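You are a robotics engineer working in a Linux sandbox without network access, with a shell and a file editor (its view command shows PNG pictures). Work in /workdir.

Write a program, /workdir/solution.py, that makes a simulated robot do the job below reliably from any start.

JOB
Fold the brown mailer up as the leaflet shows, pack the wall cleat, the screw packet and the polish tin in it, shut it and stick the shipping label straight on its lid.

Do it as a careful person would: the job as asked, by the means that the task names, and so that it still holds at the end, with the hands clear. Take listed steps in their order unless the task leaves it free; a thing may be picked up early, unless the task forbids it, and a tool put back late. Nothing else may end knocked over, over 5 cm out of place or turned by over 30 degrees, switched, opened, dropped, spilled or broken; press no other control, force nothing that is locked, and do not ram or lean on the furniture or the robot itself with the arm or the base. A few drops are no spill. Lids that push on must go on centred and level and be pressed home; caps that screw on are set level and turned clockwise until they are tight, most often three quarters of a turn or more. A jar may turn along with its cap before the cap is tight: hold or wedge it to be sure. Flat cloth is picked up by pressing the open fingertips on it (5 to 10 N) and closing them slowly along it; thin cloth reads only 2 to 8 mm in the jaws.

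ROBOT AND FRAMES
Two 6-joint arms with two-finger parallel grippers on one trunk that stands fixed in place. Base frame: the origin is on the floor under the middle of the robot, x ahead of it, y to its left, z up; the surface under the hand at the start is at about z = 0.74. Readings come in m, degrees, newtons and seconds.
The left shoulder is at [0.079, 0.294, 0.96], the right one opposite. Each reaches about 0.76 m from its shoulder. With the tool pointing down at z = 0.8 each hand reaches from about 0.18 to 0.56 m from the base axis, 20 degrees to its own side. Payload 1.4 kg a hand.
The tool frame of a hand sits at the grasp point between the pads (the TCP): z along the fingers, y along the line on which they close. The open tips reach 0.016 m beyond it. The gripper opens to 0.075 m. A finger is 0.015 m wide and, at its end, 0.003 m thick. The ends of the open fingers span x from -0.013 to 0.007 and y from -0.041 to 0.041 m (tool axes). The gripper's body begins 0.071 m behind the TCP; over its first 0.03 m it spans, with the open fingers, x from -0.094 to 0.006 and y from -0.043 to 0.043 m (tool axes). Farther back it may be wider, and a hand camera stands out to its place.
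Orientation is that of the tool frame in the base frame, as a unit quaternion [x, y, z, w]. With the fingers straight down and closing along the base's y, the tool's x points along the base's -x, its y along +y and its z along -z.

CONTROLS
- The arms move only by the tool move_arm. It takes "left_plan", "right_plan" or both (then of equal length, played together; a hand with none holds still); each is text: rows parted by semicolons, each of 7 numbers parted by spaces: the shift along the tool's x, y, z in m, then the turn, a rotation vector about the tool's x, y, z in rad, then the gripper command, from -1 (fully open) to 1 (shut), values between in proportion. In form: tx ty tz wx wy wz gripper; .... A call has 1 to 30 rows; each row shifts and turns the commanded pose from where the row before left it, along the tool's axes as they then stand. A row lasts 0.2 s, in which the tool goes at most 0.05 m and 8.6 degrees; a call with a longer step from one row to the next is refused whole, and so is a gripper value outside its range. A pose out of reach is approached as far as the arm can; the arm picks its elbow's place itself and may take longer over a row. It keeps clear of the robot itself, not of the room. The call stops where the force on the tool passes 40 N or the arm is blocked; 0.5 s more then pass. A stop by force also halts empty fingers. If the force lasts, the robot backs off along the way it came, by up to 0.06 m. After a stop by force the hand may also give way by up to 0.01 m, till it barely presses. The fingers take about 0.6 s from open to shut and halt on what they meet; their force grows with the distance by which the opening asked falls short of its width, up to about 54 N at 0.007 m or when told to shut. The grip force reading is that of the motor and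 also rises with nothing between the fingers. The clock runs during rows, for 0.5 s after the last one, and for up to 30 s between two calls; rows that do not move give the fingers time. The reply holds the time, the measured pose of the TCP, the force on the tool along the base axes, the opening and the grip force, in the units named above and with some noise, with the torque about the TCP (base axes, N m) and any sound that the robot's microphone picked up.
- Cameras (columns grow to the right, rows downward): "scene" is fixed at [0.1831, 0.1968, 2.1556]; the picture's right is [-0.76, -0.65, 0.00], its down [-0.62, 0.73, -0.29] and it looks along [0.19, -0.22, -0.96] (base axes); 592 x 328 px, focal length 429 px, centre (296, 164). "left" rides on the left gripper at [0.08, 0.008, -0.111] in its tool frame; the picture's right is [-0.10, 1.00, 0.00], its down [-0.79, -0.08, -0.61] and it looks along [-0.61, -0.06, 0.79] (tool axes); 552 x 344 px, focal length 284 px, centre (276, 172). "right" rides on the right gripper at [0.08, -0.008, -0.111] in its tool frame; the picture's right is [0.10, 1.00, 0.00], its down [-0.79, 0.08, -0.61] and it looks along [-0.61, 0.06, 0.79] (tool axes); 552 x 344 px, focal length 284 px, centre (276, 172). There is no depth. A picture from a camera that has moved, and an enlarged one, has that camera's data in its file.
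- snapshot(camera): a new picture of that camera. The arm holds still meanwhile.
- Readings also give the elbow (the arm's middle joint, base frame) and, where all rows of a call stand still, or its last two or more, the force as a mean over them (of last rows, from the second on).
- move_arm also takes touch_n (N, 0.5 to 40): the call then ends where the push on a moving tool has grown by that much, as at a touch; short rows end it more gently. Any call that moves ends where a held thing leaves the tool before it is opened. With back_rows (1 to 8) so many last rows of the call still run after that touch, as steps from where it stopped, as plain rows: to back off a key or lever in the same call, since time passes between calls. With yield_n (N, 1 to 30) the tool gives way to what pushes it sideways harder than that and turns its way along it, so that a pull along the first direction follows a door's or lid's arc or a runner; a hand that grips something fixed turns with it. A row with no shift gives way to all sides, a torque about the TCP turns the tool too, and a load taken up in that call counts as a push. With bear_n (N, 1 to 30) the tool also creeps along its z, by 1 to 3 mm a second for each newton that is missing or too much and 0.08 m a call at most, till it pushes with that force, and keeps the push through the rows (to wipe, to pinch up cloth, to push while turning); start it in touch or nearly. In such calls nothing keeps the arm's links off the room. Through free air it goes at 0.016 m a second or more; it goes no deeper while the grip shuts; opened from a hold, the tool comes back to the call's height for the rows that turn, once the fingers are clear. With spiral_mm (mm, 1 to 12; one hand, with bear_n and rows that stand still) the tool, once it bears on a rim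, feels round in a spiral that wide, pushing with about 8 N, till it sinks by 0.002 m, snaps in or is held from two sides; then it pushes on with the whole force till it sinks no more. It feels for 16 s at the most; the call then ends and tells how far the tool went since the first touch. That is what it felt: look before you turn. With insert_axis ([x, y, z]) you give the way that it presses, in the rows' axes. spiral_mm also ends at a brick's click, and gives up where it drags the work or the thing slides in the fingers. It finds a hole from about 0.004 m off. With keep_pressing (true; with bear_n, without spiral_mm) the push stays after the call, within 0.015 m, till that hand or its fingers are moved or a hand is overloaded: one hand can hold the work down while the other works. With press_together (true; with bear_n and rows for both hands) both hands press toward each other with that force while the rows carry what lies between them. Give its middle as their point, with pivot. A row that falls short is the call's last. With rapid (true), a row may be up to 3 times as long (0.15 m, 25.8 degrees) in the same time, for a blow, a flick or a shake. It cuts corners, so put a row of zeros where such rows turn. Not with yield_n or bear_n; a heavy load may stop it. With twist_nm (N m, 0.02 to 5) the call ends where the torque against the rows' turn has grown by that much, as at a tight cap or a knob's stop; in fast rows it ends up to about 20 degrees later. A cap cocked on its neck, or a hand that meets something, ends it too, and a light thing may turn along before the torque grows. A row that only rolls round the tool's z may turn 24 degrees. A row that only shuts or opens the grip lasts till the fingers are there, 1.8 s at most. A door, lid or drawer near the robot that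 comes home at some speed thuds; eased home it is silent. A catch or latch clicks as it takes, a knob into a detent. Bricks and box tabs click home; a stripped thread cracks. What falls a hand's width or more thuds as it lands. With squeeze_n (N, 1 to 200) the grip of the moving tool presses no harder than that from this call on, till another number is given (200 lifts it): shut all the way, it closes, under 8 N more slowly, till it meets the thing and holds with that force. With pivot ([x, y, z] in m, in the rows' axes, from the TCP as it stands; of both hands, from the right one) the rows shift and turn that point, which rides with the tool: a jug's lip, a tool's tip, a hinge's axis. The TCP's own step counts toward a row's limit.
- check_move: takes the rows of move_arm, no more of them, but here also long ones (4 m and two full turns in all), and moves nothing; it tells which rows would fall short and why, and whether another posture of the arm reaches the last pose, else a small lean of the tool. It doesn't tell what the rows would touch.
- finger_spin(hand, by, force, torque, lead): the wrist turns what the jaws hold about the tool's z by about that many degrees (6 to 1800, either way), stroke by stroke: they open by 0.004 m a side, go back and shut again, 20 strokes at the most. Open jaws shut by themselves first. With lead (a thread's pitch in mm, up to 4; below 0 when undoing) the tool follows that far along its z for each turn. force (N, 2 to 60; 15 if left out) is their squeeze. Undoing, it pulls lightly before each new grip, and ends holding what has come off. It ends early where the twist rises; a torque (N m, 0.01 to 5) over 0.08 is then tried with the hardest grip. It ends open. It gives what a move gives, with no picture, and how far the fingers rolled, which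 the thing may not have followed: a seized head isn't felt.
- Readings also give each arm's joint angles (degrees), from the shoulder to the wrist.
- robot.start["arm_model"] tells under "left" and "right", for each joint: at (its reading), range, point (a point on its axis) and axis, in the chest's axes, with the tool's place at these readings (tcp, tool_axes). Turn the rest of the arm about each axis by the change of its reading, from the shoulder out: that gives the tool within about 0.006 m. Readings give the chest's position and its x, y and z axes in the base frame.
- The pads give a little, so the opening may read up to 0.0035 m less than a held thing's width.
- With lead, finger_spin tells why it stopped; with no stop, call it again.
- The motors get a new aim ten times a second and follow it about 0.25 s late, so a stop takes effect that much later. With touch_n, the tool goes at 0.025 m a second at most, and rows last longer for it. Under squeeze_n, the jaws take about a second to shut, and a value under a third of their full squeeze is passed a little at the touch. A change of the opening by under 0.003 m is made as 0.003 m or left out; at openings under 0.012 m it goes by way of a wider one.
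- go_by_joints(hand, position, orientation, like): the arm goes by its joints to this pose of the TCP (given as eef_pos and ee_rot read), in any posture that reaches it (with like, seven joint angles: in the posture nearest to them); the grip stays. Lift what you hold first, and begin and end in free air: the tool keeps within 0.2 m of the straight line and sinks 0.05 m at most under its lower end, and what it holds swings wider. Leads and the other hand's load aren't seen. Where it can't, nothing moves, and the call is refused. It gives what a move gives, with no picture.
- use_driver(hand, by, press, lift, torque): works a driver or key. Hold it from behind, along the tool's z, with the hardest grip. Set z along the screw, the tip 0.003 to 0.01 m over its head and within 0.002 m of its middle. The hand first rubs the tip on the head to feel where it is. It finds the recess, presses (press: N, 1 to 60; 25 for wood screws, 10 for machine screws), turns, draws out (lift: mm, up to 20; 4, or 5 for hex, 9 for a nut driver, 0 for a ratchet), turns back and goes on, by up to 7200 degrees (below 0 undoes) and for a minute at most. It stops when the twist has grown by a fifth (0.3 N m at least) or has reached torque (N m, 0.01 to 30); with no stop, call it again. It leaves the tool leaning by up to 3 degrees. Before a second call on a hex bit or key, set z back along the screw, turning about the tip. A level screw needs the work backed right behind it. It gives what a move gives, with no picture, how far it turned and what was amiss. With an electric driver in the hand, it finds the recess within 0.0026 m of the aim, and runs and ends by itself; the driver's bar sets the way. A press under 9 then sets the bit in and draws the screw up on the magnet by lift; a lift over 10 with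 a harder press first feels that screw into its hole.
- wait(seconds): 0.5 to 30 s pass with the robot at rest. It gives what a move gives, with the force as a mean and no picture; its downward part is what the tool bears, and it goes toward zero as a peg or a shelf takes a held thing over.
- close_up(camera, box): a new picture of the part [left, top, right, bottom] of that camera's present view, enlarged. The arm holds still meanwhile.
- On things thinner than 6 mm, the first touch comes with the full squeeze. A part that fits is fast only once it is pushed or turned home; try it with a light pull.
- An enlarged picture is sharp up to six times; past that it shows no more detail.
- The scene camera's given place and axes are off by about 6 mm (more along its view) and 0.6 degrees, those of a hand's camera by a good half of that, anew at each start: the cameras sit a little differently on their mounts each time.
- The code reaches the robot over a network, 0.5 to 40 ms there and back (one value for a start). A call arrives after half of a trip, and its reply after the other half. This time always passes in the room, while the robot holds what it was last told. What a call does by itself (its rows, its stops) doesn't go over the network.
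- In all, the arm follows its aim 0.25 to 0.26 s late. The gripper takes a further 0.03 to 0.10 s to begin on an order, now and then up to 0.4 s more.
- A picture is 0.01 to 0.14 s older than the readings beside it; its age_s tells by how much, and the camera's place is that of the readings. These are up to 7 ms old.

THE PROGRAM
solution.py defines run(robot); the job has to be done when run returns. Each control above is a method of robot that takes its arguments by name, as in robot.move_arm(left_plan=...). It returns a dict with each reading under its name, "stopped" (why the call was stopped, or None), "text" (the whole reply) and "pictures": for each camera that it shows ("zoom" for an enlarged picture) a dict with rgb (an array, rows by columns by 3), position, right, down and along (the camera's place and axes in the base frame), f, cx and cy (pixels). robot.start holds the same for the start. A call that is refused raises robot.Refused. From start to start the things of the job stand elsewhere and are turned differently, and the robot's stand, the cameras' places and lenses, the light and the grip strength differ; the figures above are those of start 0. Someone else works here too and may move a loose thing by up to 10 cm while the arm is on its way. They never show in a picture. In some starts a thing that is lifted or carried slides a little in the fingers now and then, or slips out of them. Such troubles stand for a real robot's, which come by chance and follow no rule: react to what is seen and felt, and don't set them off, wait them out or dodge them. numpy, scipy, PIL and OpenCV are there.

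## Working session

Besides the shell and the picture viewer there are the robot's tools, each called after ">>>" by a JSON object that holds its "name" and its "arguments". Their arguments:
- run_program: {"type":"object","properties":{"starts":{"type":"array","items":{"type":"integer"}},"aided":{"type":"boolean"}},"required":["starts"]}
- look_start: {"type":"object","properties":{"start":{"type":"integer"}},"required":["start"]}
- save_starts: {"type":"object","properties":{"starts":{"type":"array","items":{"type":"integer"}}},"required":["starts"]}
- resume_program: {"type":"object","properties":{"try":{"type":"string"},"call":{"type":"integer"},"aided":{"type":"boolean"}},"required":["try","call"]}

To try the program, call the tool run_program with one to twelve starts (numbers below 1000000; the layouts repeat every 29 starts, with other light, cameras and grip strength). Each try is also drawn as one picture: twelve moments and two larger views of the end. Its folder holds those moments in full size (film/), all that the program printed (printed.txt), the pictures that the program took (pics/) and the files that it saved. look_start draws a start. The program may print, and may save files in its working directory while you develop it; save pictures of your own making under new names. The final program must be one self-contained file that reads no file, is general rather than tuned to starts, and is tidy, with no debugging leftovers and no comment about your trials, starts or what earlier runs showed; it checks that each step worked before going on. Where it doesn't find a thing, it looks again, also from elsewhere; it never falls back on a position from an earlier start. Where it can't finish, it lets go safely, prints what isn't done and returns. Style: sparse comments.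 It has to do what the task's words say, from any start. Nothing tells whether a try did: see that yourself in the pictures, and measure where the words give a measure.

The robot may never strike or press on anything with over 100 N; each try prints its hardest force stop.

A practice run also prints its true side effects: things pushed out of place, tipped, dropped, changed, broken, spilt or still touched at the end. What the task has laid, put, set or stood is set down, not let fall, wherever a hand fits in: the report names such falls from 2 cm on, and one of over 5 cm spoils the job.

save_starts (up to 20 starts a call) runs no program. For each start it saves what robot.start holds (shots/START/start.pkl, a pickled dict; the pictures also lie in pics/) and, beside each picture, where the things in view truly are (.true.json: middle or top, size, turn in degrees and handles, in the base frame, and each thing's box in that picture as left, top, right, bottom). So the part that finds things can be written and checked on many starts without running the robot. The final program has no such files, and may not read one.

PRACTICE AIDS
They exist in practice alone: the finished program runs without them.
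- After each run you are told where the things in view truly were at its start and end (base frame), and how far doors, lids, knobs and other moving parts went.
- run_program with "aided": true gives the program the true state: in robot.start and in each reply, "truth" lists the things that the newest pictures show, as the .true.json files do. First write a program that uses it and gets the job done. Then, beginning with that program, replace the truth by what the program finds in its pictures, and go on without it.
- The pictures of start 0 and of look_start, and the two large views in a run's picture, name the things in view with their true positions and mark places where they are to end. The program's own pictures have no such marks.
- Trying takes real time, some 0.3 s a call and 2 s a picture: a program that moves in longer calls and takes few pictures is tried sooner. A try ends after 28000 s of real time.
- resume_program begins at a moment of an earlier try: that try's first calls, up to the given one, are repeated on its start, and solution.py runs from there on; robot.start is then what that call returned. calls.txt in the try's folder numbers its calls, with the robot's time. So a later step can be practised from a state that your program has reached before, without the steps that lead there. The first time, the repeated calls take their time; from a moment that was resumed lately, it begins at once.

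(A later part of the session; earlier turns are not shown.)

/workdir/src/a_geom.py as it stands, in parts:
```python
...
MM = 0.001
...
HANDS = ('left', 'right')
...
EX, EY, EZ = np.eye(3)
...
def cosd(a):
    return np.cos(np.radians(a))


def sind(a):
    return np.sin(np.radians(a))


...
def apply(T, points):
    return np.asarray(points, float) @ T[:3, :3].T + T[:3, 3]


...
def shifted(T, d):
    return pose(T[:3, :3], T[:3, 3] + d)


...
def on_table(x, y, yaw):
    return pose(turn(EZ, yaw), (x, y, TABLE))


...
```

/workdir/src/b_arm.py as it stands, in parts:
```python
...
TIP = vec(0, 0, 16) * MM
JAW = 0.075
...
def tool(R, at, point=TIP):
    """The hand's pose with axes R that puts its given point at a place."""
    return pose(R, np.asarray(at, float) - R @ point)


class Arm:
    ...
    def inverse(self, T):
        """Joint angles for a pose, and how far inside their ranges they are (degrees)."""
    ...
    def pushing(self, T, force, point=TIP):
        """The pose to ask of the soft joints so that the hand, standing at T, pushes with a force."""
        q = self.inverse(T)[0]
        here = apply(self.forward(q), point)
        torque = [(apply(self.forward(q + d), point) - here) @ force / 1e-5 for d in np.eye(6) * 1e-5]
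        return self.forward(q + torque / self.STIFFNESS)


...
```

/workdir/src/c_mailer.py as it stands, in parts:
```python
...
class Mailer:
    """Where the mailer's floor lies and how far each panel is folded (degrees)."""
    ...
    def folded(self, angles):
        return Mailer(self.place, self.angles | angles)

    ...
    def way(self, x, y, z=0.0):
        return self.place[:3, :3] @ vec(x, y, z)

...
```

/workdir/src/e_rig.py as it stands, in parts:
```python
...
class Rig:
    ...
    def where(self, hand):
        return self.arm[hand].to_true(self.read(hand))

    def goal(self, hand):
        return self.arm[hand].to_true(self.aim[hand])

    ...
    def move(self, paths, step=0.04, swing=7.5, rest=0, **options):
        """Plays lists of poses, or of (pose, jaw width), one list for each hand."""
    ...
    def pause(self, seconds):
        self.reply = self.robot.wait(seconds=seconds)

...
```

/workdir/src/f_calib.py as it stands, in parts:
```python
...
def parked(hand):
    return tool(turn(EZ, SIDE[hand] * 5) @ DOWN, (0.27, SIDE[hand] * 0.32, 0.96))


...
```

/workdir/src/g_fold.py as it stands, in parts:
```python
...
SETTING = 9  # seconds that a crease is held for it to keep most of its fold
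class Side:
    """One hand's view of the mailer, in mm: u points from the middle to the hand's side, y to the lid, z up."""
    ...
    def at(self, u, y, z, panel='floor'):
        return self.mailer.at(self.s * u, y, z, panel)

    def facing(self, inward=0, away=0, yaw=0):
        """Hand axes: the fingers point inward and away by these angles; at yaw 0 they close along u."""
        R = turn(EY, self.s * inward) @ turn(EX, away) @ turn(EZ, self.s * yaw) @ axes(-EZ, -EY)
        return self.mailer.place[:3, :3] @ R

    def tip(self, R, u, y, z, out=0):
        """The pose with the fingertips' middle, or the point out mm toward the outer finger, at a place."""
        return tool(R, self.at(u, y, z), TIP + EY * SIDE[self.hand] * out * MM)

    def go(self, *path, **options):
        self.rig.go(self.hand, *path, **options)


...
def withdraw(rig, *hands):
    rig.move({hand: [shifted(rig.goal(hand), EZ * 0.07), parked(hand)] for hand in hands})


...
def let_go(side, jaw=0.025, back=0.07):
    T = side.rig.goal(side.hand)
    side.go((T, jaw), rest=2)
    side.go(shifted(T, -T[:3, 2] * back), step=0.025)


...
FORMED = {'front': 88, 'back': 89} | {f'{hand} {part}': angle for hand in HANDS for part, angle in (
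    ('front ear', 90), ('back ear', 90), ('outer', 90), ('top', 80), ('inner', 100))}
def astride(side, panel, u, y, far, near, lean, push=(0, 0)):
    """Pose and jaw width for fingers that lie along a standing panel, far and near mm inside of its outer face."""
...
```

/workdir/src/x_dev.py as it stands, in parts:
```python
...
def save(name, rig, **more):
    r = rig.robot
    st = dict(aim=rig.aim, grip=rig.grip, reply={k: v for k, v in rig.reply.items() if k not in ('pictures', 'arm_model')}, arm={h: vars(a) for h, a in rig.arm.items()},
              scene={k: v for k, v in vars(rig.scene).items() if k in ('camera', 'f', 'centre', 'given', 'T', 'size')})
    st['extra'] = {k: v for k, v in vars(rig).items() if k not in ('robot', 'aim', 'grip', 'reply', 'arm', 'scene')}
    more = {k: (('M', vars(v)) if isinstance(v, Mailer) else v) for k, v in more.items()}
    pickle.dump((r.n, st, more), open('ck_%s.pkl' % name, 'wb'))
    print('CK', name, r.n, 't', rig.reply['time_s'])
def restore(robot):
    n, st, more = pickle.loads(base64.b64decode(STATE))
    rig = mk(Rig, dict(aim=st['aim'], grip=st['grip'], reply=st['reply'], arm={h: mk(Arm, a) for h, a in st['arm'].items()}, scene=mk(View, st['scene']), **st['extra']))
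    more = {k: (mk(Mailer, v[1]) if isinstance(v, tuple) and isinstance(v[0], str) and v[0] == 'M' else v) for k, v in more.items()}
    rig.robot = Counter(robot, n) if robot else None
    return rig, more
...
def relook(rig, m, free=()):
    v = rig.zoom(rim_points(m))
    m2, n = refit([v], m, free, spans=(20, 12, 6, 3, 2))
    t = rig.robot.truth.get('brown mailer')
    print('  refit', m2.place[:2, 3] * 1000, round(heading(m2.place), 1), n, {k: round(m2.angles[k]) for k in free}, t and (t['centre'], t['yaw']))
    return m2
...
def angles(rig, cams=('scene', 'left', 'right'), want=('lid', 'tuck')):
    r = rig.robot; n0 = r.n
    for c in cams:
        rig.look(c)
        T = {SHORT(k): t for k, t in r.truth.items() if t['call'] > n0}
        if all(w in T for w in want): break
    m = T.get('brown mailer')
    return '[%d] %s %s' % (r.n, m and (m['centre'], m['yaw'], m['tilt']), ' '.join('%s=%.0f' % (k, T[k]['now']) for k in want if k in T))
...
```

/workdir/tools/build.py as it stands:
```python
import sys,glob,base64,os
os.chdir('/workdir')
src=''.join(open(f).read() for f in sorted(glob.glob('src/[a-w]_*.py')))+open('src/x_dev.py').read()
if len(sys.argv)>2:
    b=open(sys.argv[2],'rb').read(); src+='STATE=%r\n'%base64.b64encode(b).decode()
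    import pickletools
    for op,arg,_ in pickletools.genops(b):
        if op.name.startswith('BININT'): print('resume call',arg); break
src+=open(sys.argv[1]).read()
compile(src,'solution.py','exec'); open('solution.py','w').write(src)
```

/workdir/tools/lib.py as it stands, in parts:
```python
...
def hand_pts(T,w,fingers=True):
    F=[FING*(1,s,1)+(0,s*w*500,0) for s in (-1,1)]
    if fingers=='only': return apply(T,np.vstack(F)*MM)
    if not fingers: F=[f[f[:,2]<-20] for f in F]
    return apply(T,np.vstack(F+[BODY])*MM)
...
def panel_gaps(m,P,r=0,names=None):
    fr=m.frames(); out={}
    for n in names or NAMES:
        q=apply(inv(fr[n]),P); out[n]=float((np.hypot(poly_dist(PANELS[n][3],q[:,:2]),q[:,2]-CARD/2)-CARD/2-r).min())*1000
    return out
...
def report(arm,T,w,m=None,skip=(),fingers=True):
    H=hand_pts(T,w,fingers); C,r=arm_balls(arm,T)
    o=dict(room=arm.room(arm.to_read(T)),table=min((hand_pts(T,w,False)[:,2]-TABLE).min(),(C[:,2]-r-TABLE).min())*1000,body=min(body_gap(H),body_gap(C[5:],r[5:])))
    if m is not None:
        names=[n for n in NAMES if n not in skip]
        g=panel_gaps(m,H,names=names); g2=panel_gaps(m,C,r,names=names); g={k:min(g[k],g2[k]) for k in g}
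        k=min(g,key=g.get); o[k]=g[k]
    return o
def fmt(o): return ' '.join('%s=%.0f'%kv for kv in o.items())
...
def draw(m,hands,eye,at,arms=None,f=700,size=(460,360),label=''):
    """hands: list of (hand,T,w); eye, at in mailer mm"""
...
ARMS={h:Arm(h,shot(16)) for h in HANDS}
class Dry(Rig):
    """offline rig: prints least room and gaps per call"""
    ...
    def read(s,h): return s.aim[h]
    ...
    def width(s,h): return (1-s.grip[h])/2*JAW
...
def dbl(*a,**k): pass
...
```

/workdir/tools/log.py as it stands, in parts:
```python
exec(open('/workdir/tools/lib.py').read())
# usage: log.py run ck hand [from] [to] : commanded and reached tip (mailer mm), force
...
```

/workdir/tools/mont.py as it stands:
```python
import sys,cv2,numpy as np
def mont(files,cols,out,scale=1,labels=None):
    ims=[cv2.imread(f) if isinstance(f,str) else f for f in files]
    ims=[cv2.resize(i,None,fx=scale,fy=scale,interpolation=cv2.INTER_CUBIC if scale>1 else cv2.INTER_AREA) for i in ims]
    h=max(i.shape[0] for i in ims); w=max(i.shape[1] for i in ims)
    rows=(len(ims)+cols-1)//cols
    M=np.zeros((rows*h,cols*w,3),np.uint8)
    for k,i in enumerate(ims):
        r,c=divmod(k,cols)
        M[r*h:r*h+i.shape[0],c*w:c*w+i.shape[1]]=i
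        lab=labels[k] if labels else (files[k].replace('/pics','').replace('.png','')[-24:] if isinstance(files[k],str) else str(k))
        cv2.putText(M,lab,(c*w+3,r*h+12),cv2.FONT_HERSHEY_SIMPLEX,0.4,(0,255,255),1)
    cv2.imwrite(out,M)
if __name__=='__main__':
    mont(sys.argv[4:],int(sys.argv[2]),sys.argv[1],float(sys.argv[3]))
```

View /workdir/v/a.png

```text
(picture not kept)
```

```bash
cd /workdir && cat src/g_fold.py
```

```text
# ---------------------------------------------------------------- folding

SETTING = 9  # seconds that a crease is held for it to keep most of its fold


class Side:
    """One hand's view of the mailer, in mm: u points from the middle to the hand's side, y to the lid, z up."""

    def __init__(self, rig, mailer, hand):
        self.rig, self.mailer, self.hand, self.s = rig, mailer, hand, -SIDE[hand]

    def at(self, u, y, z, panel='floor'):
        return self.mailer.at(self.s * u, y, z, panel)

    def facing(self, inward=0, away=0, yaw=0):
        """Hand axes: the fingers point inward and away by these angles; at yaw 0 they close along u."""
        R = turn(EY, self.s * inward) @ turn(EX, away) @ turn(EZ, self.s * yaw) @ axes(-EZ, -EY)
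        return self.mailer.place[:3, :3] @ R

    def tip(self, R, u, y, z, out=0):
        """The pose with the fingertips' middle, or the point out mm toward the outer finger, at a place."""
        return tool(R, self.at(u, y, z), TIP + EY * SIDE[self.hand] * out * MM)

    def go(self, *path, **options):
        self.rig.go(self.hand, *path, **options)


def hold_down(side, R, u, y, z=2, force=16):
    rig, hand = side.rig, side.hand
    side.go((side.tip(R, u, y + 12, 105 + z), 0), side.tip(R, u, y + 8, 40 + z), rest=1)
    T = side.tip(R, u, y, z)
    side.go(side.tip(R, u, y, 12 + z), T, step=0.012, rest=1)
    asked = force - 5
    for _ in range(3):
        side.go(rig.arm[hand].pushing(T, -EZ * asked), step=0.004, rest=2)
        missing = force + 2 - rig.force(hand)[2]
        if abs(missing) < 3:
            break
        asked += 0.7 * missing
    dbg('held', side)


class Flap:
    """A panel that lies flat, worked by one hand's outer finger. r is measured outward from its hinge."""

    def __init__(self, side, hinge, out, length, away=0):
        self.side, self.hinge, self.out, self.length, self.away = side, vec(*hinge), vec(*out), length, away

    def finger(self, r, z, lean, jaw, push=(0, 0)):
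        side = self.side
        if self.out[0]:
            R, offset = side.facing(lean, self.away), jaw / 2
        else:
            R, offset = side.facing(10, lean, 88), -jaw / 2
        T = side.tip(R, *(self.hinge + r * self.out), z, offset)
        force = side.mailer.way(*(-push[0] * self.out * (side.s, 1)), push[1])
        return side.rig.arm[side.hand].pushing(T, force), jaw * MM

    def catch(self):
        """Lifts the free edge with the finger's pad, far enough for it to stay off the table."""
        side, rig, L = self.side, self.side.rig, self.length
        side.go(self.finger(L + 7, 40, 12, 60), rest=1)
        low = -8 + self.away / 6
        side.go(self.finger(L + 7, 4, 12, 60), self.finger(L + 7, low, 12, 60), step=0.012, rest=1)
        dbg('down', side)
        side.go(self.finger(L, low, 12, 60, (8, 0)), step=0.01)
        side.go(self.finger(L, low + 12, 12, 60, (8, 0)), step=0.001)
        dbg('edge', side)
        side.go(*[self.finger(L * cosd(a), L * sind(a) - 4, 12, np.interp(a, (30, 60), (60, 36)),
                              (np.interp(a, (10, 50), (8, 4)), 0)) for a in range(10, 71, 10)], step=0.006)
        dbg('lifted', side)
        side.go(self.finger(L - 5, L - 5, 12, 50), self.finger(L + 12, 45, 12, 60), self.finger(L + 8, 4, 12, 60),
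                step=0.015, rest=1)
        dbg('out', side)

    def sweep(self, start, end, grasp=15):
        """Carries the lifted edge on round the hinge."""
        path = []
        for a in np.linspace(start, end, 13):
            lean, jaw = np.interp(a, (20, 80), (12, 36)), np.interp(a, (30, 70), (60, 34))
            slope = max(a, 90 - lean)
            r, z = self.length * vec(cosd(a), sind(a)) - grasp * vec(cosd(slope), sind(slope))
            down = max(a - 80, 0)
            path.append(self.finger(r, max(z, 4), lean, jaw, 4 * vec(cosd(down), -sind(down))))
        self.side.go(*path, step=0.008, rest=1)
        dbg('swept', self.side)

    def flatten(self):
        r = 22 - self.length
        self.side.go(self.finger(r, 16, 36, 34, (1, -5)), self.finger(r, 9, 36, 34, (0, -12)), step=0.008, rest=2)
        dbg('flat', self.side)
        self.side.go(self.finger(r + 3, 22, 36, 34))

    def leave(self):
        r = 22 - self.length
        self.side.go(self.finger(r + 20, 55, 36, 34), self.finger(r + 55, 90, 25, 34), step=0.02)
        dbg('free', self.side)


def lift_off(side):
    """Takes a holding finger off the floor, away from the front wall."""
    T = side.rig.where(side.hand)
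    side.go(*[shifted(T, side.mailer.way(0, y, z) * MM) for y, z in ((0, 10), (12, 20), (14, 60), (10, 110))],
            step=0.015)
    side.go(parked(side.hand))


def withdraw(rig, *hands):
    rig.move({hand: [shifted(rig.goal(hand), EZ * 0.07), parked(hand)] for hand in hands})


def crease_back_ear(rig, mailer, hand):
    side, other = Side(rig, mailer, hand), Side(rig, mailer, OTHER[hand])
    hold_down(other, other.facing(8, 5), 42, 96)
    ear = Flap(side, (100.4, 96), (1, 0), 61)
    ear.catch()
    ear.sweep(20, 140)
    ear.flatten()
    ear.leave()
    withdraw(rig, *HANDS)


def on_ear(side, wall, pitch, spot, dz=0):
    """The pose that holds the standing back ear at a spot (mm along the wall, mm off it)."""
    y, z = turn(EZ, wall)[:2, :2] @ spot
    return side.tip(side.facing(0, pitch), 100, 65.6 + y, 1.5 + z + dz)


def pinch_ear(side, wall, spot, pitch=0):
    side.go((on_ear(side, wall, pitch, spot, 55), 0.035), rest=1)
    side.go(on_ear(side, wall, pitch, spot), step=0.02, rest=1)
    side.go((on_ear(side, wall, pitch, spot), 0), rest=4)


def swing_back_wall(side, taken, start, end, spot):
    side.go(*[on_ear(side, a, a - taken, spot, -2.5 * min(1, (a - taken) / 20))
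              for a in np.linspace(start, end, 7)[1:]], step=0.008, rest=1)


def let_go(side, jaw=0.025, back=0.07):
    T = side.rig.goal(side.hand)
    side.go((T, jaw), rest=2)
    side.go(shifted(T, -T[:3, 2] * back), step=0.025)


def slide(rig, mailer, place, *hands):
    shift = place @ inv(mailer.place)
    rig.move({hand: [shift @ rig.goal(hand)] for hand in hands}, step=0.012, swing=3, rest=1)
    mailer.place = place


def crease_back_wall(rig, mailer, place):
    """Also draws the blank to a place while both hands hold it."""
    right, left = Side(rig, mailer, 'right'), Side(rig, mailer, 'left')
    pinch_ear(right, 0, (11, 40))
    swing_back_wall(right, 0, 0, 48, (11, 40))
    pinch_ear(left, 48, (30, 38))
    slide(rig, mailer, place, *HANDS)
    let_go(right)
    right.go(parked('right'))
    swing_back_wall(left, 48, 48, 94, (30, 38))
    rig.pause(SETTING)
    dbg('94', left)
    swing_back_wall(left, 48, 94, 50, (30, 38))
    let_go(left)
    left.go(parked('left'))


def crease_front_wall(rig, mailer):
    side, other = Side(rig, mailer, 'right'), Side(rig, mailer, 'left')
    hold_down(other, other.facing(14, -10, 78), 35, 38, force=21)
    wall = Flap(side, (28, -65.6), (0, -1), 68.7)
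    wall.catch()
    wall.sweep(20, 147)
    rig.pause(SETTING)
    dbg('set', side)
    wall.leave()
    withdraw(rig, *HANDS)


def crease_front_ear(rig, mailer, hand):
    side, other = Side(rig, mailer, hand), Side(rig, mailer, OTHER[hand])
    hold_down(other, other.facing(4, 2), 50, -55)
    frame = mailer.folded({'front': 89}).frames()['front']
    R = frame[:3, :3] @ turn(EZ, side.s * 20) @ axes(EY, side.s * EX)

    def jaws(u, far, near, y=-103, push=(0, 0)):
        T = tool(R, apply(frame, vec(side.s * u, y, (far + near) / 2) * MM))
        return rig.arm[hand].pushing(T, frame[:3, :3] @ vec(side.s * push[0], 0, push[1])), (far - near) * MM

    side.go(jaws(150, -22, -42, -150), rest=1)
    side.go(jaws(150, -22, -42), step=0.02, rest=1)
    dbg('behind', side)
    side.go(jaws(151, 12, -20, push=(0, 2)), jaws(139, 28, -18, push=(-1.5, 1)), jaws(120, 38, -14, push=(-2.5, 0)), step=0.008, rest=1)
    dbg('90', side)
    side.go(jaws(102, 42, -5, push=(-2.5, 0)), jaws(88, 38, 0, push=(-2, 0)), jaws(80, 28, 0, push=(-1.5, 0)), jaws(72, 20, 0), step=0.008, rest=1)
    dbg('150', side)
    side.go(jaws(72, 4, 4), rest=5, squeeze_n=18)
    dbg('shut', side)
    side.go(jaws(72, 22, 0), rest=1, squeeze_n=200)
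    dbg('open', side)
    side.go(jaws(76, 34, 0, -120), jaws(84, 36, -2, -145), jaws(100, 40, -10, -165), step=0.012)
    dbg('free', side)
    side.go(parked(hand))
    lift_off(other)


def roll_side_wall(rig, mailer, hand):
    side, other = Side(rig, mailer, hand), Side(rig, mailer, OTHER[hand])
    level = rig.goal(other.hand)

    def far(u, z, lean, away, jaw=0, push=(0, 0)):
        T = side.tip(side.facing(lean, away), u, -8, z, -jaw / 2)
        return rig.arm[hand].pushing(T, mailer.way(side.s * push[0], 0, push[1])), jaw * MM

    def spot(outer, inner, d=50):
        half = (outer + inner) / 2
        return (vec(103.3, 1.5) + 69.1 * vec(cosd(outer), sind(outer)) + 6.7 * vec(cosd(half), sind(half))
                + d * vec(cosd(inner), sind(inner)) + 4 * vec(sind(inner), -cosd(inner)))

    side.go(far(262, 90, 32, 10))
    side.go(far(262, 10, 32, 10), step=0.02)
    other.go(about(other.at(103, 0, 0), mailer.way(0, other.s), 7) @ level, swing=2, rest=1)
    dbg('tilted', side)
    side.go(far(232, 10, 32, 10), step=0.01, rest=1)
    dbg('under', side)
    other.go(level, swing=2, rest=1)

    def rolled(outer, inner, d, lean, away, jaw, force=2):
        return far(*spot(outer, inner, d), lean, away, jaw, force * vec(-sind(inner), min(cosd(inner), 0)))

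    side.go(far(218, 28, 32, 12, push=(-1, 0)), rolled(35, 60, 48, 32, 16, 20), rolled(55, 80, 42, 32, 20, 40),
            rolled(75, 102, 38, 28, 25, 60), rolled(92, 125, 38, 22, 27, 72), step=0.008, rest=1)
    dbg('90', side)
    side.go(rolled(92, 150, 38, 16, 27, 72, 3), rolled(92, 170, 38, 13, 27, 72, 3), step=0.008, rest=1)
    dbg('168', side)
    side.go(rolled(90, 190, 38, 10, 27, 66, 4), rolled(90, 210, 42, 5, 27, 58, 4), rolled(90, 228, 50, 0, 27, 52, 4),
            step=0.008, rest=1)
    dbg('228', side)
    side.go(far(75, 26, 0, 27, 42), far(88, 24, 0, 27, 22), step=0.008, rest=1)
    dbg('250', side)
    side.go(far(100, 23, 0, 27, 0), rest=5)
    dbg('shut', side)
    side.go(far(100, 23, 0, 27, 0), rest=1, squeeze_n=12)
    side.go(far(100, 12, 0, 27, 0), step=0.002, rest=1)
    dbg('drag', side)
    side.go(shifted(rig.where(hand), EZ * MM), rest=2, squeeze_n=200)
    dbg('hold', side)


FORMED = {'front': 88, 'back': 89} | {f'{hand} {part}': angle for hand in HANDS for part, angle in (
    ('front ear', 90), ('back ear', 90), ('outer', 90), ('top', 80), ('inner', 100))}


def astride(side, panel, u, y, far, near, lean, push=(0, 0)):
    """Pose and jaw width for fingers that lie along a standing panel, far and near mm inside of its outer face."""
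    frame = side.mailer.frames()[panel]
    down = 1 if panel == 'front' else -1
    R = frame[:3, :3] @ turn(EZ, side.s * down * lean) @ axes(down * EY, side.s * EX)
    T = tool(R, apply(frame, vec(side.s * u, y, (far + near) / 2) * MM))
    return side.rig.arm[side.hand].pushing(T, frame[:3, :3] @ vec(side.s * push[0], 0, push[1])), (far - near) * MM


def crease_wing(rig, mailer, hand):
    side, other = Side(rig, mailer, hand), Side(rig, mailer, OTHER[hand])
    other.go(astride(other, 'lid', 120, 335, 24, -21, 50))
    other.go(astride(other, 'lid', 55, 280, 24, -21, 50), step=0.02, rest=1)
    other.go(astride(other, 'lid', 55, 280, 1.5, 1.5, 50), rest=4)
    dbg('held', other)

    def jaws(u, far, near, y=205, push=(0, 0)):
        return astride(side, 'lid', u, y, far, near, 60, push)

    side.go(jaws(190, -15, -35, 240))
    side.go(jaws(140, -15, -35), step=0.02, rest=1)
    dbg('behind', side)
    side.go(jaws(141, 12, -20, push=(0, 2)), jaws(131, 28, -18, push=(-1.5, 1)), jaws(112, 38, -14, push=(-2.5, 0)), step=0.008, rest=1)
    dbg('90', side)
    side.go(jaws(94, 42, -6, push=(-3, 0)), jaws(80, 38, -2, push=(-2.5, 0)), jaws(72, 28, -2, push=(-1.5, 0)), jaws(62, 20, -2), step=0.008, rest=1)
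    dbg('150', side)
    side.go(jaws(62, 4, 4), rest=8, squeeze_n=25)
    dbg('shut', side)
    side.go(jaws(62, 24, -4), rest=1, squeeze_n=200)
    side.go(jaws(80, 42, -6), jaws(105, 48, -8, 215), jaws(160, 48, -8, 245), step=0.012)
    dbg('free', side)
    side.go(parked(hand))
    let_go(other, 0.04, 0.085)
    other.go(parked(other.hand))


def grip_wall(side):
    R = side.facing(0, 27)
    side.go((side.tip(R, 100, -40, 110), 0.04))
    side.go(side.tip(R, 100, -8, 35), step=0.02, rest=1)
    side.go((side.tip(R, 100, -8, 35), 0), rest=4)
```

```bash
cd /workdir && cat > src/i_shut.py <<'E'


# ---------------------------------------------------------------- shutting

def grip_front(side):
    R = side.facing(40, 0, 88)
    side.go((side.tip(R, 130, -75, 130), 0.04), side.tip(R, 85, -66, 95))
    side.go(side.tip(R, 50, -65.6, 45), step=0.02, rest=1)
    side.go((side.tip(R, 50, -65.6, 45), 0), rest=4)


def crease_tuck(rig, mailer):
    """Holds the tuck and swings the lid back under it, which folds it further than the wrist could."""
    side, other = Side(rig, mailer, 'right'), Side(rig, mailer, 'left')
    grip_front(other)
    anchor = rig.goal('left')

    def pinch(lid, tuck, u=15, y=287, jaw=0):
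        bent = Side(rig, mailer.folded({'lid': lid, 'tuck': tuck}), 'right')
        return astride(bent, 'tuck', u, y, 1.5 + jaw / 2, 1.5 - jaw / 2, 40)

    def bend(*stages):
        pushes = [mailer.way(0, cosd(lid), sind(lid)) * force for lid, _, force in stages]
        rig.move({'right': [rig.arm['right'].pushing(pinch(*stage[:2])[0], push) for stage, push in zip(stages, pushes)],
                  'left': [rig.arm['left'].pushing(anchor, -push) for push in pushes]}, step=0.01, swing=5, rest=1)
        dbl(stages[-1], side, other)

    side.go(pinch(0, 0, 75, 350, 45))
    side.go(pinch(0, 0, jaw=45), step=0.02, rest=1)
    side.go(pinch(0, 0), rest=4)
    bend((-5, 25, 0), (-12, 55, 1.5), (-22, 85, 2.5))
    bend((-35, 105, 3), (-45, 125, 3.5))
    bend((-52, 135, 4), (-58, 144, 4))
    rig.pause(SETTING)
    bend((-45, 127, 2), (-30, 110, 1), (-15, 95, 0), (-2, 86, -0.5))
    rig.pause(4)
    side.go(pinch(-2, 86, jaw=22), rest=2)
    side.go(pinch(-2, 86, 70, 352, 22), step=0.02)
    let_go(other, 0.035, 0.07)
    rig.move({hand: [parked(hand)] for hand in HANDS})


def shut_lid(rig, mailer):
    side, other = Side(rig, mailer, 'right'), Side(rig, mailer, 'left')
    extra = np.zeros(3)

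    def on_lid(lid, r, away, jaw, off=0):
        """The far fingertip on the lid, r mm from its hinge; the near one keeps the tuck in."""
        R = side.facing(np.interp(lid, (0, 45), (35, 15)), away, 88)
        spot = mailer.folded({'lid': lid}).at(0, 134.5 + r, -off, 'lid')
        return tool(R, spot, TIP - EY * jaw / 2 * MM), jaw * MM

    def ridge(lid, tuck):
        return on_lid(lid, 84, lid + tuck / 2 - 90, 88 * cosd(tuck / 2) + 2)

    def follow(*path, force=0):
        nonlocal extra
        side.go(*[(shifted(rig.arm['right'].pushing(T, -EZ * force), extra), jaw) for T, jaw in path], step=0.008, rest=2)
        extra = extra + 0.7 * (apply(path[-1][0], TIP) - apply(rig.where('right'), TIP))
        dbl(rig.width('right'), side, other, {'left': extra, 'right': extra})

    start = on_lid(-18, 108, 0, 75)
    side.go((shifted(start[0], mailer.way(150, -30, 60) * MM), JAW), shifted(start[0], EZ * 0.06), start, rest=1)
    follow(on_lid(0, 108, 0, 75), on_lid(15, 108, -5, 75), on_lid(30, 104, -8, 75))
    follow(on_lid(42, 94, -5, 75), ridge(48, 88))
    follow(ridge(50, 102), ridge(52, 114))
    follow(ridge(62, 114), ridge(70, 112))
    follow(on_lid(72, 90, 10, 75), force=2)
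    follow(on_lid(82, 90, 10, 75), on_lid(92, 90, 10, 75), force=5)
    follow(on_lid(92, 90, 10, 75), force=5)
    rig.pause(SETTING)
    withdraw(rig, 'right')
E
python3 - <<'E'
exec(open('/workdir/tools/lib.py').read())
m=Mailer(on_table(0.36,0,-90),FORMED|{'left wing':93,'right wing':93})
d=Dry(m,skip=('lid','tuck','front','left wing','right wing')); crease_tuck(d,m); print(fmt(d.worst))
ims=[draw(m.folded({'lid':l,'tuck':t}),d.shots[k],(600,-100,300),(0,40,130),label=str(k)) for k,l,t in ((6,-22,85),(8,-58,144),(9,-2,86))]
T=d.shots[8][1][1]; print(fmt(report(ARMS['right'],T,0.003,m.folded({'lid':-58,'tuck':144}),skip=('tuck',))), panel_gaps(m.folded({'lid':-58,'tuck':144}),hand_pts(T,0.003),names=['lid','right wing','left wing','right top']))
d=Dry(m,skip=('lid','tuck','left wing','right wing')); shut_lid(d,m); print(fmt(d.worst))
ims+=[draw(m.folded({'lid':l,'tuck':t}),d.shots[k][1:],(600,-10,150),(0,20,150),label=str(k)) for k,l,t in ((0,-10,85),(1,30,85),(2,48,88),(3,52,114),(4,70,110),(5,72,100))]
mont(ims,3,'v/a.png')
E
```

```text
  2 l:left top=10
  3 l:left top=11
  7 l:left top=9 l:left inner=9
  8 l:left top=9
  9 r:room=6 r:back=16 l:left top=12
  10 r:room=7 l:left top=10 l:left inner=11
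  12 r:room=2
  13 l:left top=11
  14 l:left top=19
  15 r:room=3
l:room=13 l:table=67 l:body=58 l:left outer=95 arms=20 l:left top=9 r:room=2 r:table=85 r:body=50 r:right outer=102 r:right top=81 r:back=16 l:left inner=9
room=6 table=85 body=78 lid=-1 {'lid': -1.3909949414820906, 'right wing': 2.63899957791748, 'left wing': 87.16889729610975, 'right top': 16.014422699443866}
r:room=13 r:table=94 r:body=63 r:right outer=133 arms=164 r:right top=123 r:back=117 r:front=33
```

View /workdir/v/a.png

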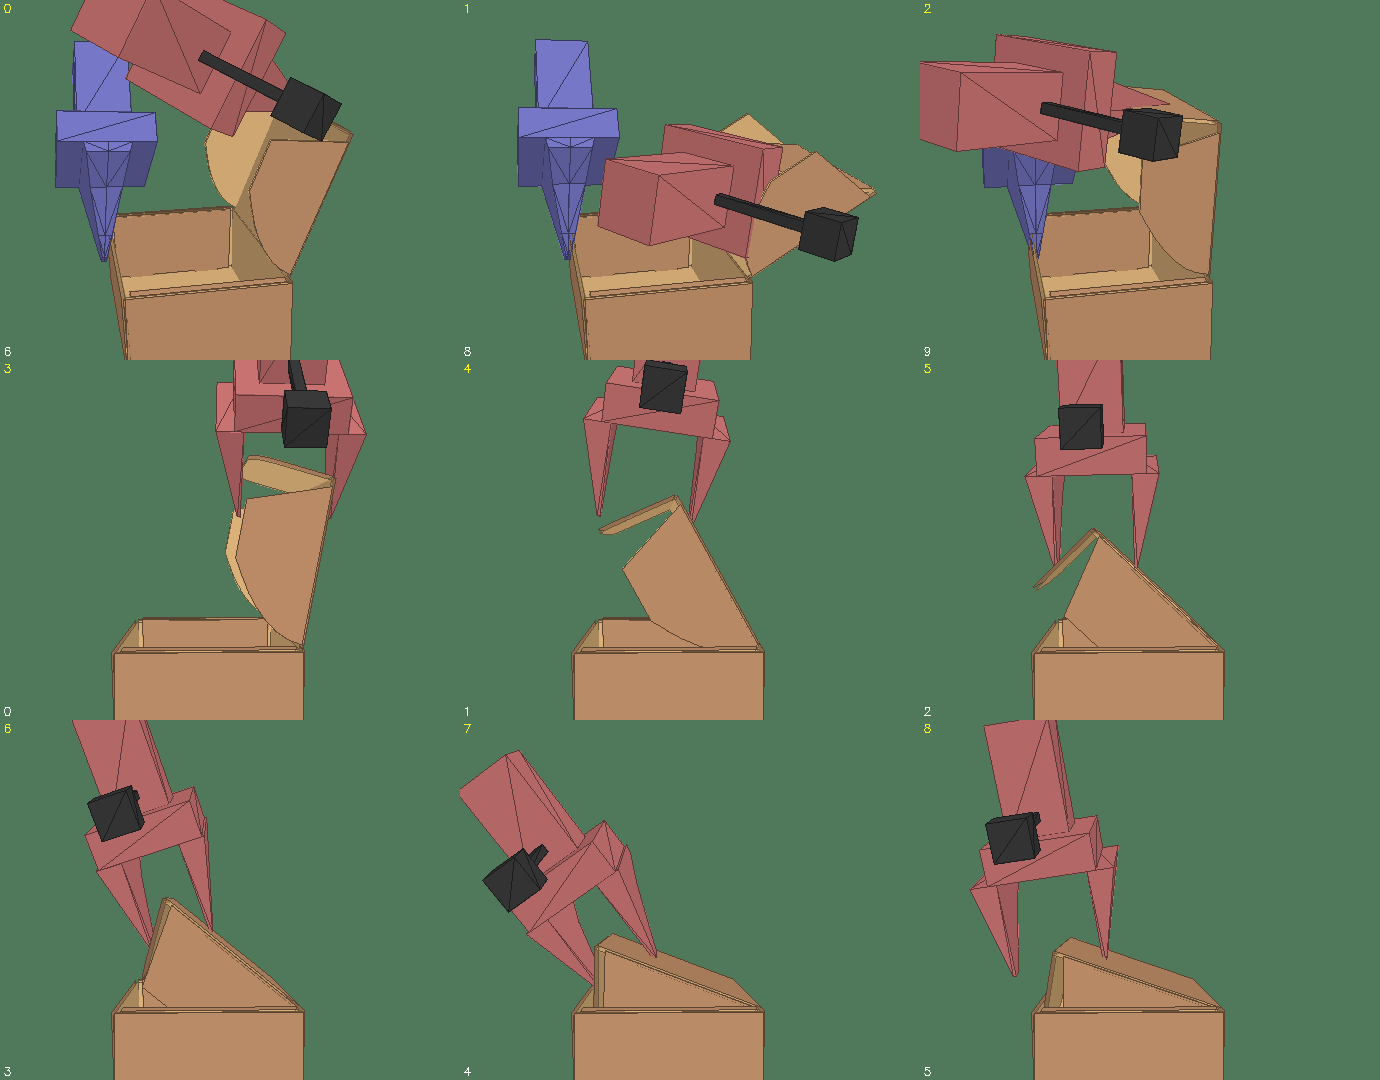

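```bash
cd /workdir && python3 - <<'E'
exec(open('/workdir/tools/lib.py').read())
for X,Y,yaw in ((0.36,0,-90),(0.39,0,-90),(0.39,0,-80),(0.39,0,-100),(0.39,0.05,-90),(0.39,-0.05,-90)):
  m=Mailer(on_table(X,Y,yaw),FORMED|{'left wing':93,'right wing':93})
  for lean,u in ((25,15),(33,15),(40,10),(48,0)):
    o=[]
    for l,t,uu,y in ((0,0,u+55,350),(0,0,u,287),(-22,85,u,287),(-55,138,u,287),(-2,84,u,287),(-2,84,u+50,350)):
        b=m.folded({'lid':l,'tuck':t}); T,_=astride(Side(Dry(),b,'right'),'tuck',uu,y,1.5,1.5,lean); q,r=ARMS['right'].inverse(T); o.append('%.0f'%r)
        if t==138: g=panel_gaps(b,hand_pts(T,0.003),names=['lid','right wing','right top','back'])
    print(X,Y,yaw,lean,u,o,fmt(g),np.degrees(q).round())
print(np.degrees(ARMS['right'].limits).T)
E
```

```text
0.36 0 -90 25 15 ['-4', '14', '45', '13', '21', '12'] lid=10 right wing=29 right top=50 back=39 [ 62.   6. 163. -69. 126. -80.]
0.36 0 -90 33 15 ['5', '23', '41', '10', '17', '7'] lid=10 right wing=14 right top=43 back=39 [ 57.   4. 168. -73. 113. -82.]
0.36 0 -90 40 10 ['12', '31', '39', '9', '14', '5'] lid=9 right wing=4 right top=40 back=39 [ 52.   3. 170. -76. 102. -83.]
0.36 0 -90 48 0 ['21', '41', '38', '8', '12', '5'] lid=9 right wing=2 right top=40 back=39 [ 47.   5. 170. -79.  89. -83.]
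0.39 0 -90 25 15 ['-17', '4', '47', '17', '22', '15'] lid=10 right wing=29 right top=50 back=39 [ 56.   9. 160. -69. 120. -81.]
0.39 0 -90 33 15 ['-4', '17', '45', '14', '18', '11'] lid=10 right wing=14 right top=43 back=39 [ 50.   7. 164. -73. 107. -83.]
0.39 0 -90 40 10 ['6', '26', '44', '13', '16', '10'] lid=9 right wing=4 right top=40 back=39 [ 46.   7. 165. -75.  96. -84.]
0.39 0 -90 48 0 ['16', '36', '44', '13', '15', '10'] lid=9 right wing=2 right top=40 back=39 [ 41.   8. 165. -78.  83. -84.]
0.39 0 -80 25 15 ['-18', '-17', '42', '18', '20', '12'] lid=10 right wing=29 right top=50 back=39 [ 47.   7. 163. -72. 101. -85.]
0.39 0 -80 33 15 ['-17', '1', '40', '16', '18', '10'] lid=10 right wing=14 right top=43 back=39 [ 40.   6. 165. -74.  87. -85.]
0.39 0 -80 40 10 ['-17', '12', '40', '16', '16', '10'] lid=9 right wing=4 right top=40 back=39 [ 35.   7. 165. -75.  75. -86.]
0.39 0 -80 48 0 ['-15', '21', '39', '16', '16', '12'] lid=9 right wing=2 right top=40 back=39 [ 31.   9. 163. -76.  63. -86.]
0.39 0 -100 25 15 ['-0', '15', '51', '17', '26', '21'] lid=10 right wing=29 right top=50 back=39 [ 63.  11. 154. -64. 137. -77.]
0.39 0 -100 33 15 ['11', '27', '46', '13', '21', '15'] lid=10 right wing=14 right top=43 back=39 [ 59.   9. 160. -70. 126. -80.]
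0.39 0 -100 40 10 ['20', '37', '43', '11', '17', '12'] lid=9 right wing=4 right top=40 back=39 [ 56.   9. 163. -74. 115. -81.]
0.39 0 -100 48 0 ['30', '48', '41', '10', '15', '11'] lid=9 right wing=2 right top=40 back=39 [ 51.   9. 164. -77. 103. -82.]
0.39 0.05 -90 25 15 ['-17', '-17', '50', '23', '27', '23'] lid=10 right wing=29 right top=50 back=39 [ 61.  15. 150. -65. 126. -80.]
0.39 0.05 -90 33 15 ['-17', '4', '48', '20', '23', '18'] lid=10 right wing=14 right top=43 back=39 [ 57.  13. 155. -70. 114. -82.]
0.39 0.05 -90 40 10 ['5', '20', '47', '18', '21', '16'] lid=9 right wing=4 right top=40 back=39 [ 54.  13. 157. -72. 103. -83.]
0.39 0.05 -90 48 0 ['19', '32', '46', '17', '19', '13'] lid=9 right wing=2 right top=40 back=39 [ 50.  14. 157. -75.  91. -83.]
0.39 -0.05 -90 25 15 ['-13', '10', '42', '12', '18', '6'] lid=10 right wing=29 right top=50 back=39 [ 47.   2. 169. -72. 112. -83.]
0.39 -0.05 -90 33 15 ['-4', '17', '39', '10', '14', '3'] lid=10 right wing=14 right top=43 back=39 [ 41.   0. 172. -75.  97. -84.]
0.39 -0.05 -90 40 10 ['2', '24', '38', '9', '13', '2'] lid=9 right wing=4 right top=40 back=39 [ 35.   1. 173. -77.  85. -85.]
0.39 -0.05 -90 48 0 ['9', '32', '38', '9', '11', '3'] lid=9 right wing=2 right top=40 back=39 [ 30.   3. 172. -79.  71. -85.]
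[[-148.  -88.    2.  -88.    2. -118.]
 [ 173.  118.  175.   88.  178.  118.]]
```

```bash
cd /workdir && python3 - <<'E'
import re
s=open('src/i_shut.py').read()
s=s.replace("u=15, y=287, jaw=0","u=12, y=287, jaw=0").replace("1.5 - jaw / 2, 40)","1.5 - jaw / 2, 35)").replace("pinch(0, 0, 75, 350, 45)","pinch(0, 0, 55, 342, 45)")
s=s.replace("bend((-52, 135, 4), (-58, 144, 4))","bend((-52, 135, 4), (-57, 140, 4))").replace("(-15, 95, 0), (-2, 86, -0.5))","(-15, 95, 0), (-3, 84, -0.5))")
s=s.replace("pinch(-2, 86, jaw=22)","pinch(-3, 84, jaw=22)").replace("pinch(-2, 86, 70, 352, 22)","pinch(-3, 84, 55, 342, 22)")
open('src/i_shut.py','w').write(s)
E
cat > src/x1.py <<'E'
def run(robot):
    rig,st=restore(robot); m=st['m']
    crease_tuck(rig,m)
    print(angles(rig))
    m=relook(rig,m.folded({'lid':-5,'tuck':84}),['lid','tuck'])
    save('tuck',rig,m=m)
    shut_lid(rig,m)
    print(angles(rig))
    m=relook(rig,m.folded({'lid':88,'tuck':90}),['lid'])
    rig.pause(20)
    print(angles(rig))
    save('shut',rig,m=m)
E
python3 tools/build.py src/x1.py runs/055_start16/ck_wings.pkl
```

```text
resume call 314
```

>>> {"name": "resume_program", "arguments": {"try": "055_start16", "call": 314, "aided": true}}

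```text
start 16: the program ran to its end; ended at 619 s after 54 calls; force stops 0; side effects: none; picture: runs/058_start16/film.png
truly, at the start (base frame, m): brown mailer middle [0.359, -0.008, 0.741], turned -86.0 degrees; wall cleat middle [0.361, 0.336, 0.748], turned 73.0 degrees; brown mailer inside top [0.363, -0.008, 0.743], turned -86.0 degrees; screw packet middle [0.631, 0.23, 0.748], turned -30.0 degrees; polish tin middle [0.496, 0.379, 0.748], turned -11.0 degrees; shipping label middle [0.49, -0.328, 0.815], turned -81.0 degrees; brown mailer left inner wall middle [0.345, 0.204, 0.741], turned to 0.0 degrees (shut 90.0, open 0.0); brown mailer left wall top middle [0.347, 0.167, 0.741], turned to 0.0 degrees (shut 90.0, open 0.0); brown mailer left outer wall middle [0.35, 0.129, 0.741], turned to 0.0 degrees (shut 90.0, open 0.0); brown mailer left front ear middle [0.252, 0.114, 0.741], turned to -0.0 degrees (shut 90.0, open 0.0); brown mailer left back ear middle [0.449, 0.128, 0.741], turned to 0.0 degrees (shut 90.0, open 0.0); brown mailer right inner wall middle [0.373, -0.221, 0.741], turned to 0.0 degrees (shut 90.0, open 0.0); label feeder middle [0.522, -0.323, 0.777], turned -81.0 degrees; brown mailer left lid wing middle [0.55, 0.123, 0.741], turned to 0.0 degrees (shut 90.0, open 0.0); brown mailer front wall middle [0.26, -0.015, 0.741], turned to 0.0 degrees (shut 90.0, open 0.0); brown mailer right wall top middle [0.371, -0.184, 0.741], turned to 0.0 degrees (shut 90.0, open 0.0)
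truly, at the end (base frame, m): brown mailer middle [0.27, -0.019, 0.741], turned -87.0 degrees; wall cleat middle [0.312, -0.019, 0.751], turned 3.0 degrees; brown mailer inside top [0.274, -0.019, 0.743], turned -87.0 degrees; screw packet middle [0.258, 0.025, 0.751], turned -177.0 degrees; polish tin middle [0.259, -0.056, 0.751], turned -17.0 degrees; shipping label middle [0.49, -0.328, 0.815], turned -81.0 degrees; brown mailer right lid wing middle [0.353, -0.113, 0.879], turned to 76.2 degrees (shut 90.0, open 0.0); brown mailer left lid wing middle [0.342, 0.076, 0.88], turned to 92.3 degrees (shut 90.0, open 0.0); brown mailer right wall top middle [0.276, -0.119, 0.811], turned to 81.9 degrees (shut 90.0, open 0.0); brown mailer left wall top middle [0.265, 0.081, 0.811], turned to 78.1 degrees (shut 90.0, open 0.0); brown mailer right outer wall middle [0.276, -0.122, 0.776], turned to 89.7 degrees (shut 90.0, open 0.0); brown mailer right inner wall middle [0.275, -0.115, 0.777], turned to 97.5 degrees (shut 90.0, open 0.0); brown mailer left outer wall middle [0.265, 0.084, 0.776], turned to 89.7 degrees (shut 90.0, open 0.0); brown mailer left back ear middle [0.301, 0.083, 0.775], turned to 89.6 degrees (shut 90.0, open 0.0); brown mailer left inner wall middle [0.265, 0.077, 0.778], turned to 101.2 degrees (shut 90.0, open 0.0); brown mailer left front ear middle [0.229, 0.079, 0.774], turned to 89.6 degrees (shut 90.0, open 0.0)
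truly, parts that move: brown mailer left inner wall turns from 90 (shut) to 0 (open) degrees: 0 at the start, 0 to 101.2 on the way, 101.2 at the end; brown mailer left wall top turns from 90 (shut) to 0 (open) degrees: 0 at the start, 0 to 78.8 on the way, 78.1 at the end; brown mailer left outer wall turns from 90 (shut) to 0 (open) degrees: 0 at the start, 0 to 89.7 on the way, 89.7 at the end; brown mailer left front ear turns from 90 (shut) to 0 (open) degrees: -0 at the start, -0 to 89.6 on the way, 89.6 at the end; brown mailer left back ear turns from 90 (shut) to 0 (open) degrees: 0 at the start, 0 to 89.6 on the way, 89.6 at the end; brown mailer right inner wall turns from 90 (shut) to 0 (open) degrees: 0 at the start, 0 to 97.6 on the way, 97.5 at the end; brown mailer left lid wing turns from 90 (shut) to 0 (open) degrees: 0 at the start, 0 to 92.6 on the way, 92.3 at the end; brown mailer front wall turns from 90 (shut) to 0 (open) degrees: 0 at the start, 0 to 91.1 on the way, 90.5 at the end
(-22, 85, 2.5) [ 13.5  97.8 201.4] [-49.9 -66.9  46.8] [322] ([0.361, -0.008, 0.742], -89.0, 0) lid=-15 tuck=83
(-45, 125, 3.5) [ 15.4 138.  166. ] [-49.9 -66.4  47. ] [324] ([0.361, -0.008, 0.742], -89.0, 0) lid=-40 tuck=124
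(-57, 140, 4) [ 15.1 154.3 142.4] [-49.5 -66.6  47.3] [326] ([0.361, -0.009, 0.742], -89.0, 0) lid=-54 tuck=140
(-3, 84, -0.5) [ 14.7  54.8 202.7] [-50.6 -65.4  46.8] [329] ([0.361, -0.009, 0.742], -89.0, 0) lid=-8 tuck=88
[338] ([0.361, -0.009, 0.741], -89.0, 0) 
  refit [360.5  -2. ] -87.8 351 {'lid': -15, 'tuck': 86} ([0.361, -0.009, 0.741], -89.0)
CK tuck 339 t 565.1
0.0749 [ -4.7  -6.3 170.5] [-325.6  -76.2  219.6] [ 3.8 -9.2 -2.2] [ 3.8 -9.2 -2.2] [342] ([0.244, -0.019, 0.741], -83.0, 0) lid=-46 tuck=103
0.0657 [ -6.5   4.5 135.5] [-325.6  -76.1  219.6] [  7.3 -30.7  -7.5] [  7.3 -30.7  -7.5] [344] ([0.235, -0.019, 0.742], -84.0, 1) lid=-59 tuck=124
0.05 [  6.3 -54.2 106.5] [-325.6  -76.1  219.7] [ 0.8 -7.6 -0.3] [ 0.8 -7.6 -0.3] [346] ([0.227, -0.018, 0.744], -90.0, 2) lid=-39 tuck=88
0.05 [ -1.  -40.3  87.8] [-325.6  -76.1  219.7] [-1.8 -1.6 -0.4] [-1.8 -1.6 -0.4] [348] ([0.23, -0.019, 0.753], -89.0, 10) lid=-38 tuck=88
0.0751 [ -3.6 -53.5  95.3] [-325.6  -76.1  219.7] [-1.3 -2.5 -0.5] [-1.3 -2.5 -0.5] [350] ([0.252, -0.02, 0.744], -87.0, 2) lid=-39 tuck=88
0.0751 [ -0.5 -61.9  62.1] [-325.6  -76.1  219.7] [-3.  -1.3  1. ] [-3.  -1.3  1. ] [354] ([0.255, -0.02, 0.761], -87.0, 17) lid=-31
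0.0751 [ -0.8 -62.   62.3] [-325.6  -76.   219.7] [-4.5  0.1  2.5] [-4.5  0.1  2.5] [358] ([0.255, -0.02, 0.761], -87.0, 17) lid=-31
[363] ([0.27, -0.019, 0.741], -87.0, 0) tuck=73
  refit [349.8  13.2] -85.4 115 {'lid': 88} ([0.27, -0.019, 0.741], -87.0)
[368] ([0.27, -0.019, 0.741], -87.0, 0) 
CK shut 368 t 618.8
```

```bash
cd /workdir && ls runs/058_start16/pics/*.png | tr '\n' ' ' | sed 's/runs.058_start16.pics.//g'; python3 - <<'E'
exec(open('/workdir/tools/lib.py').read())
fs=sorted(glob.glob('runs/058_start16/film/*.png'))
ims=[cv2.imread(f) for f in fs]; print(ims[0].shape)
mont([i[90:290,150:400] for i in ims[3:11]],4,'v/a.png',1.5,[f[-11:] for f in fs[3:11]])
E
```

```text
370_zoom.png 378_scene.png 380_scene.png 382_scene.png 385_scene.png 392_scene.png 393_left.png 394_right.png 395_zoom.png 398_scene.png 400_scene.png 402_scene.png 404_scene.png 406_scene.png 408_scene.png 409_left.png 410_right.png 412_scene.png 413_left.png 414_right.png 417_scene.png 418_left.png 419_right.png 420_zoom.png 422_scene.png 423_left.png 424_right.png (400, 640, 3)
```

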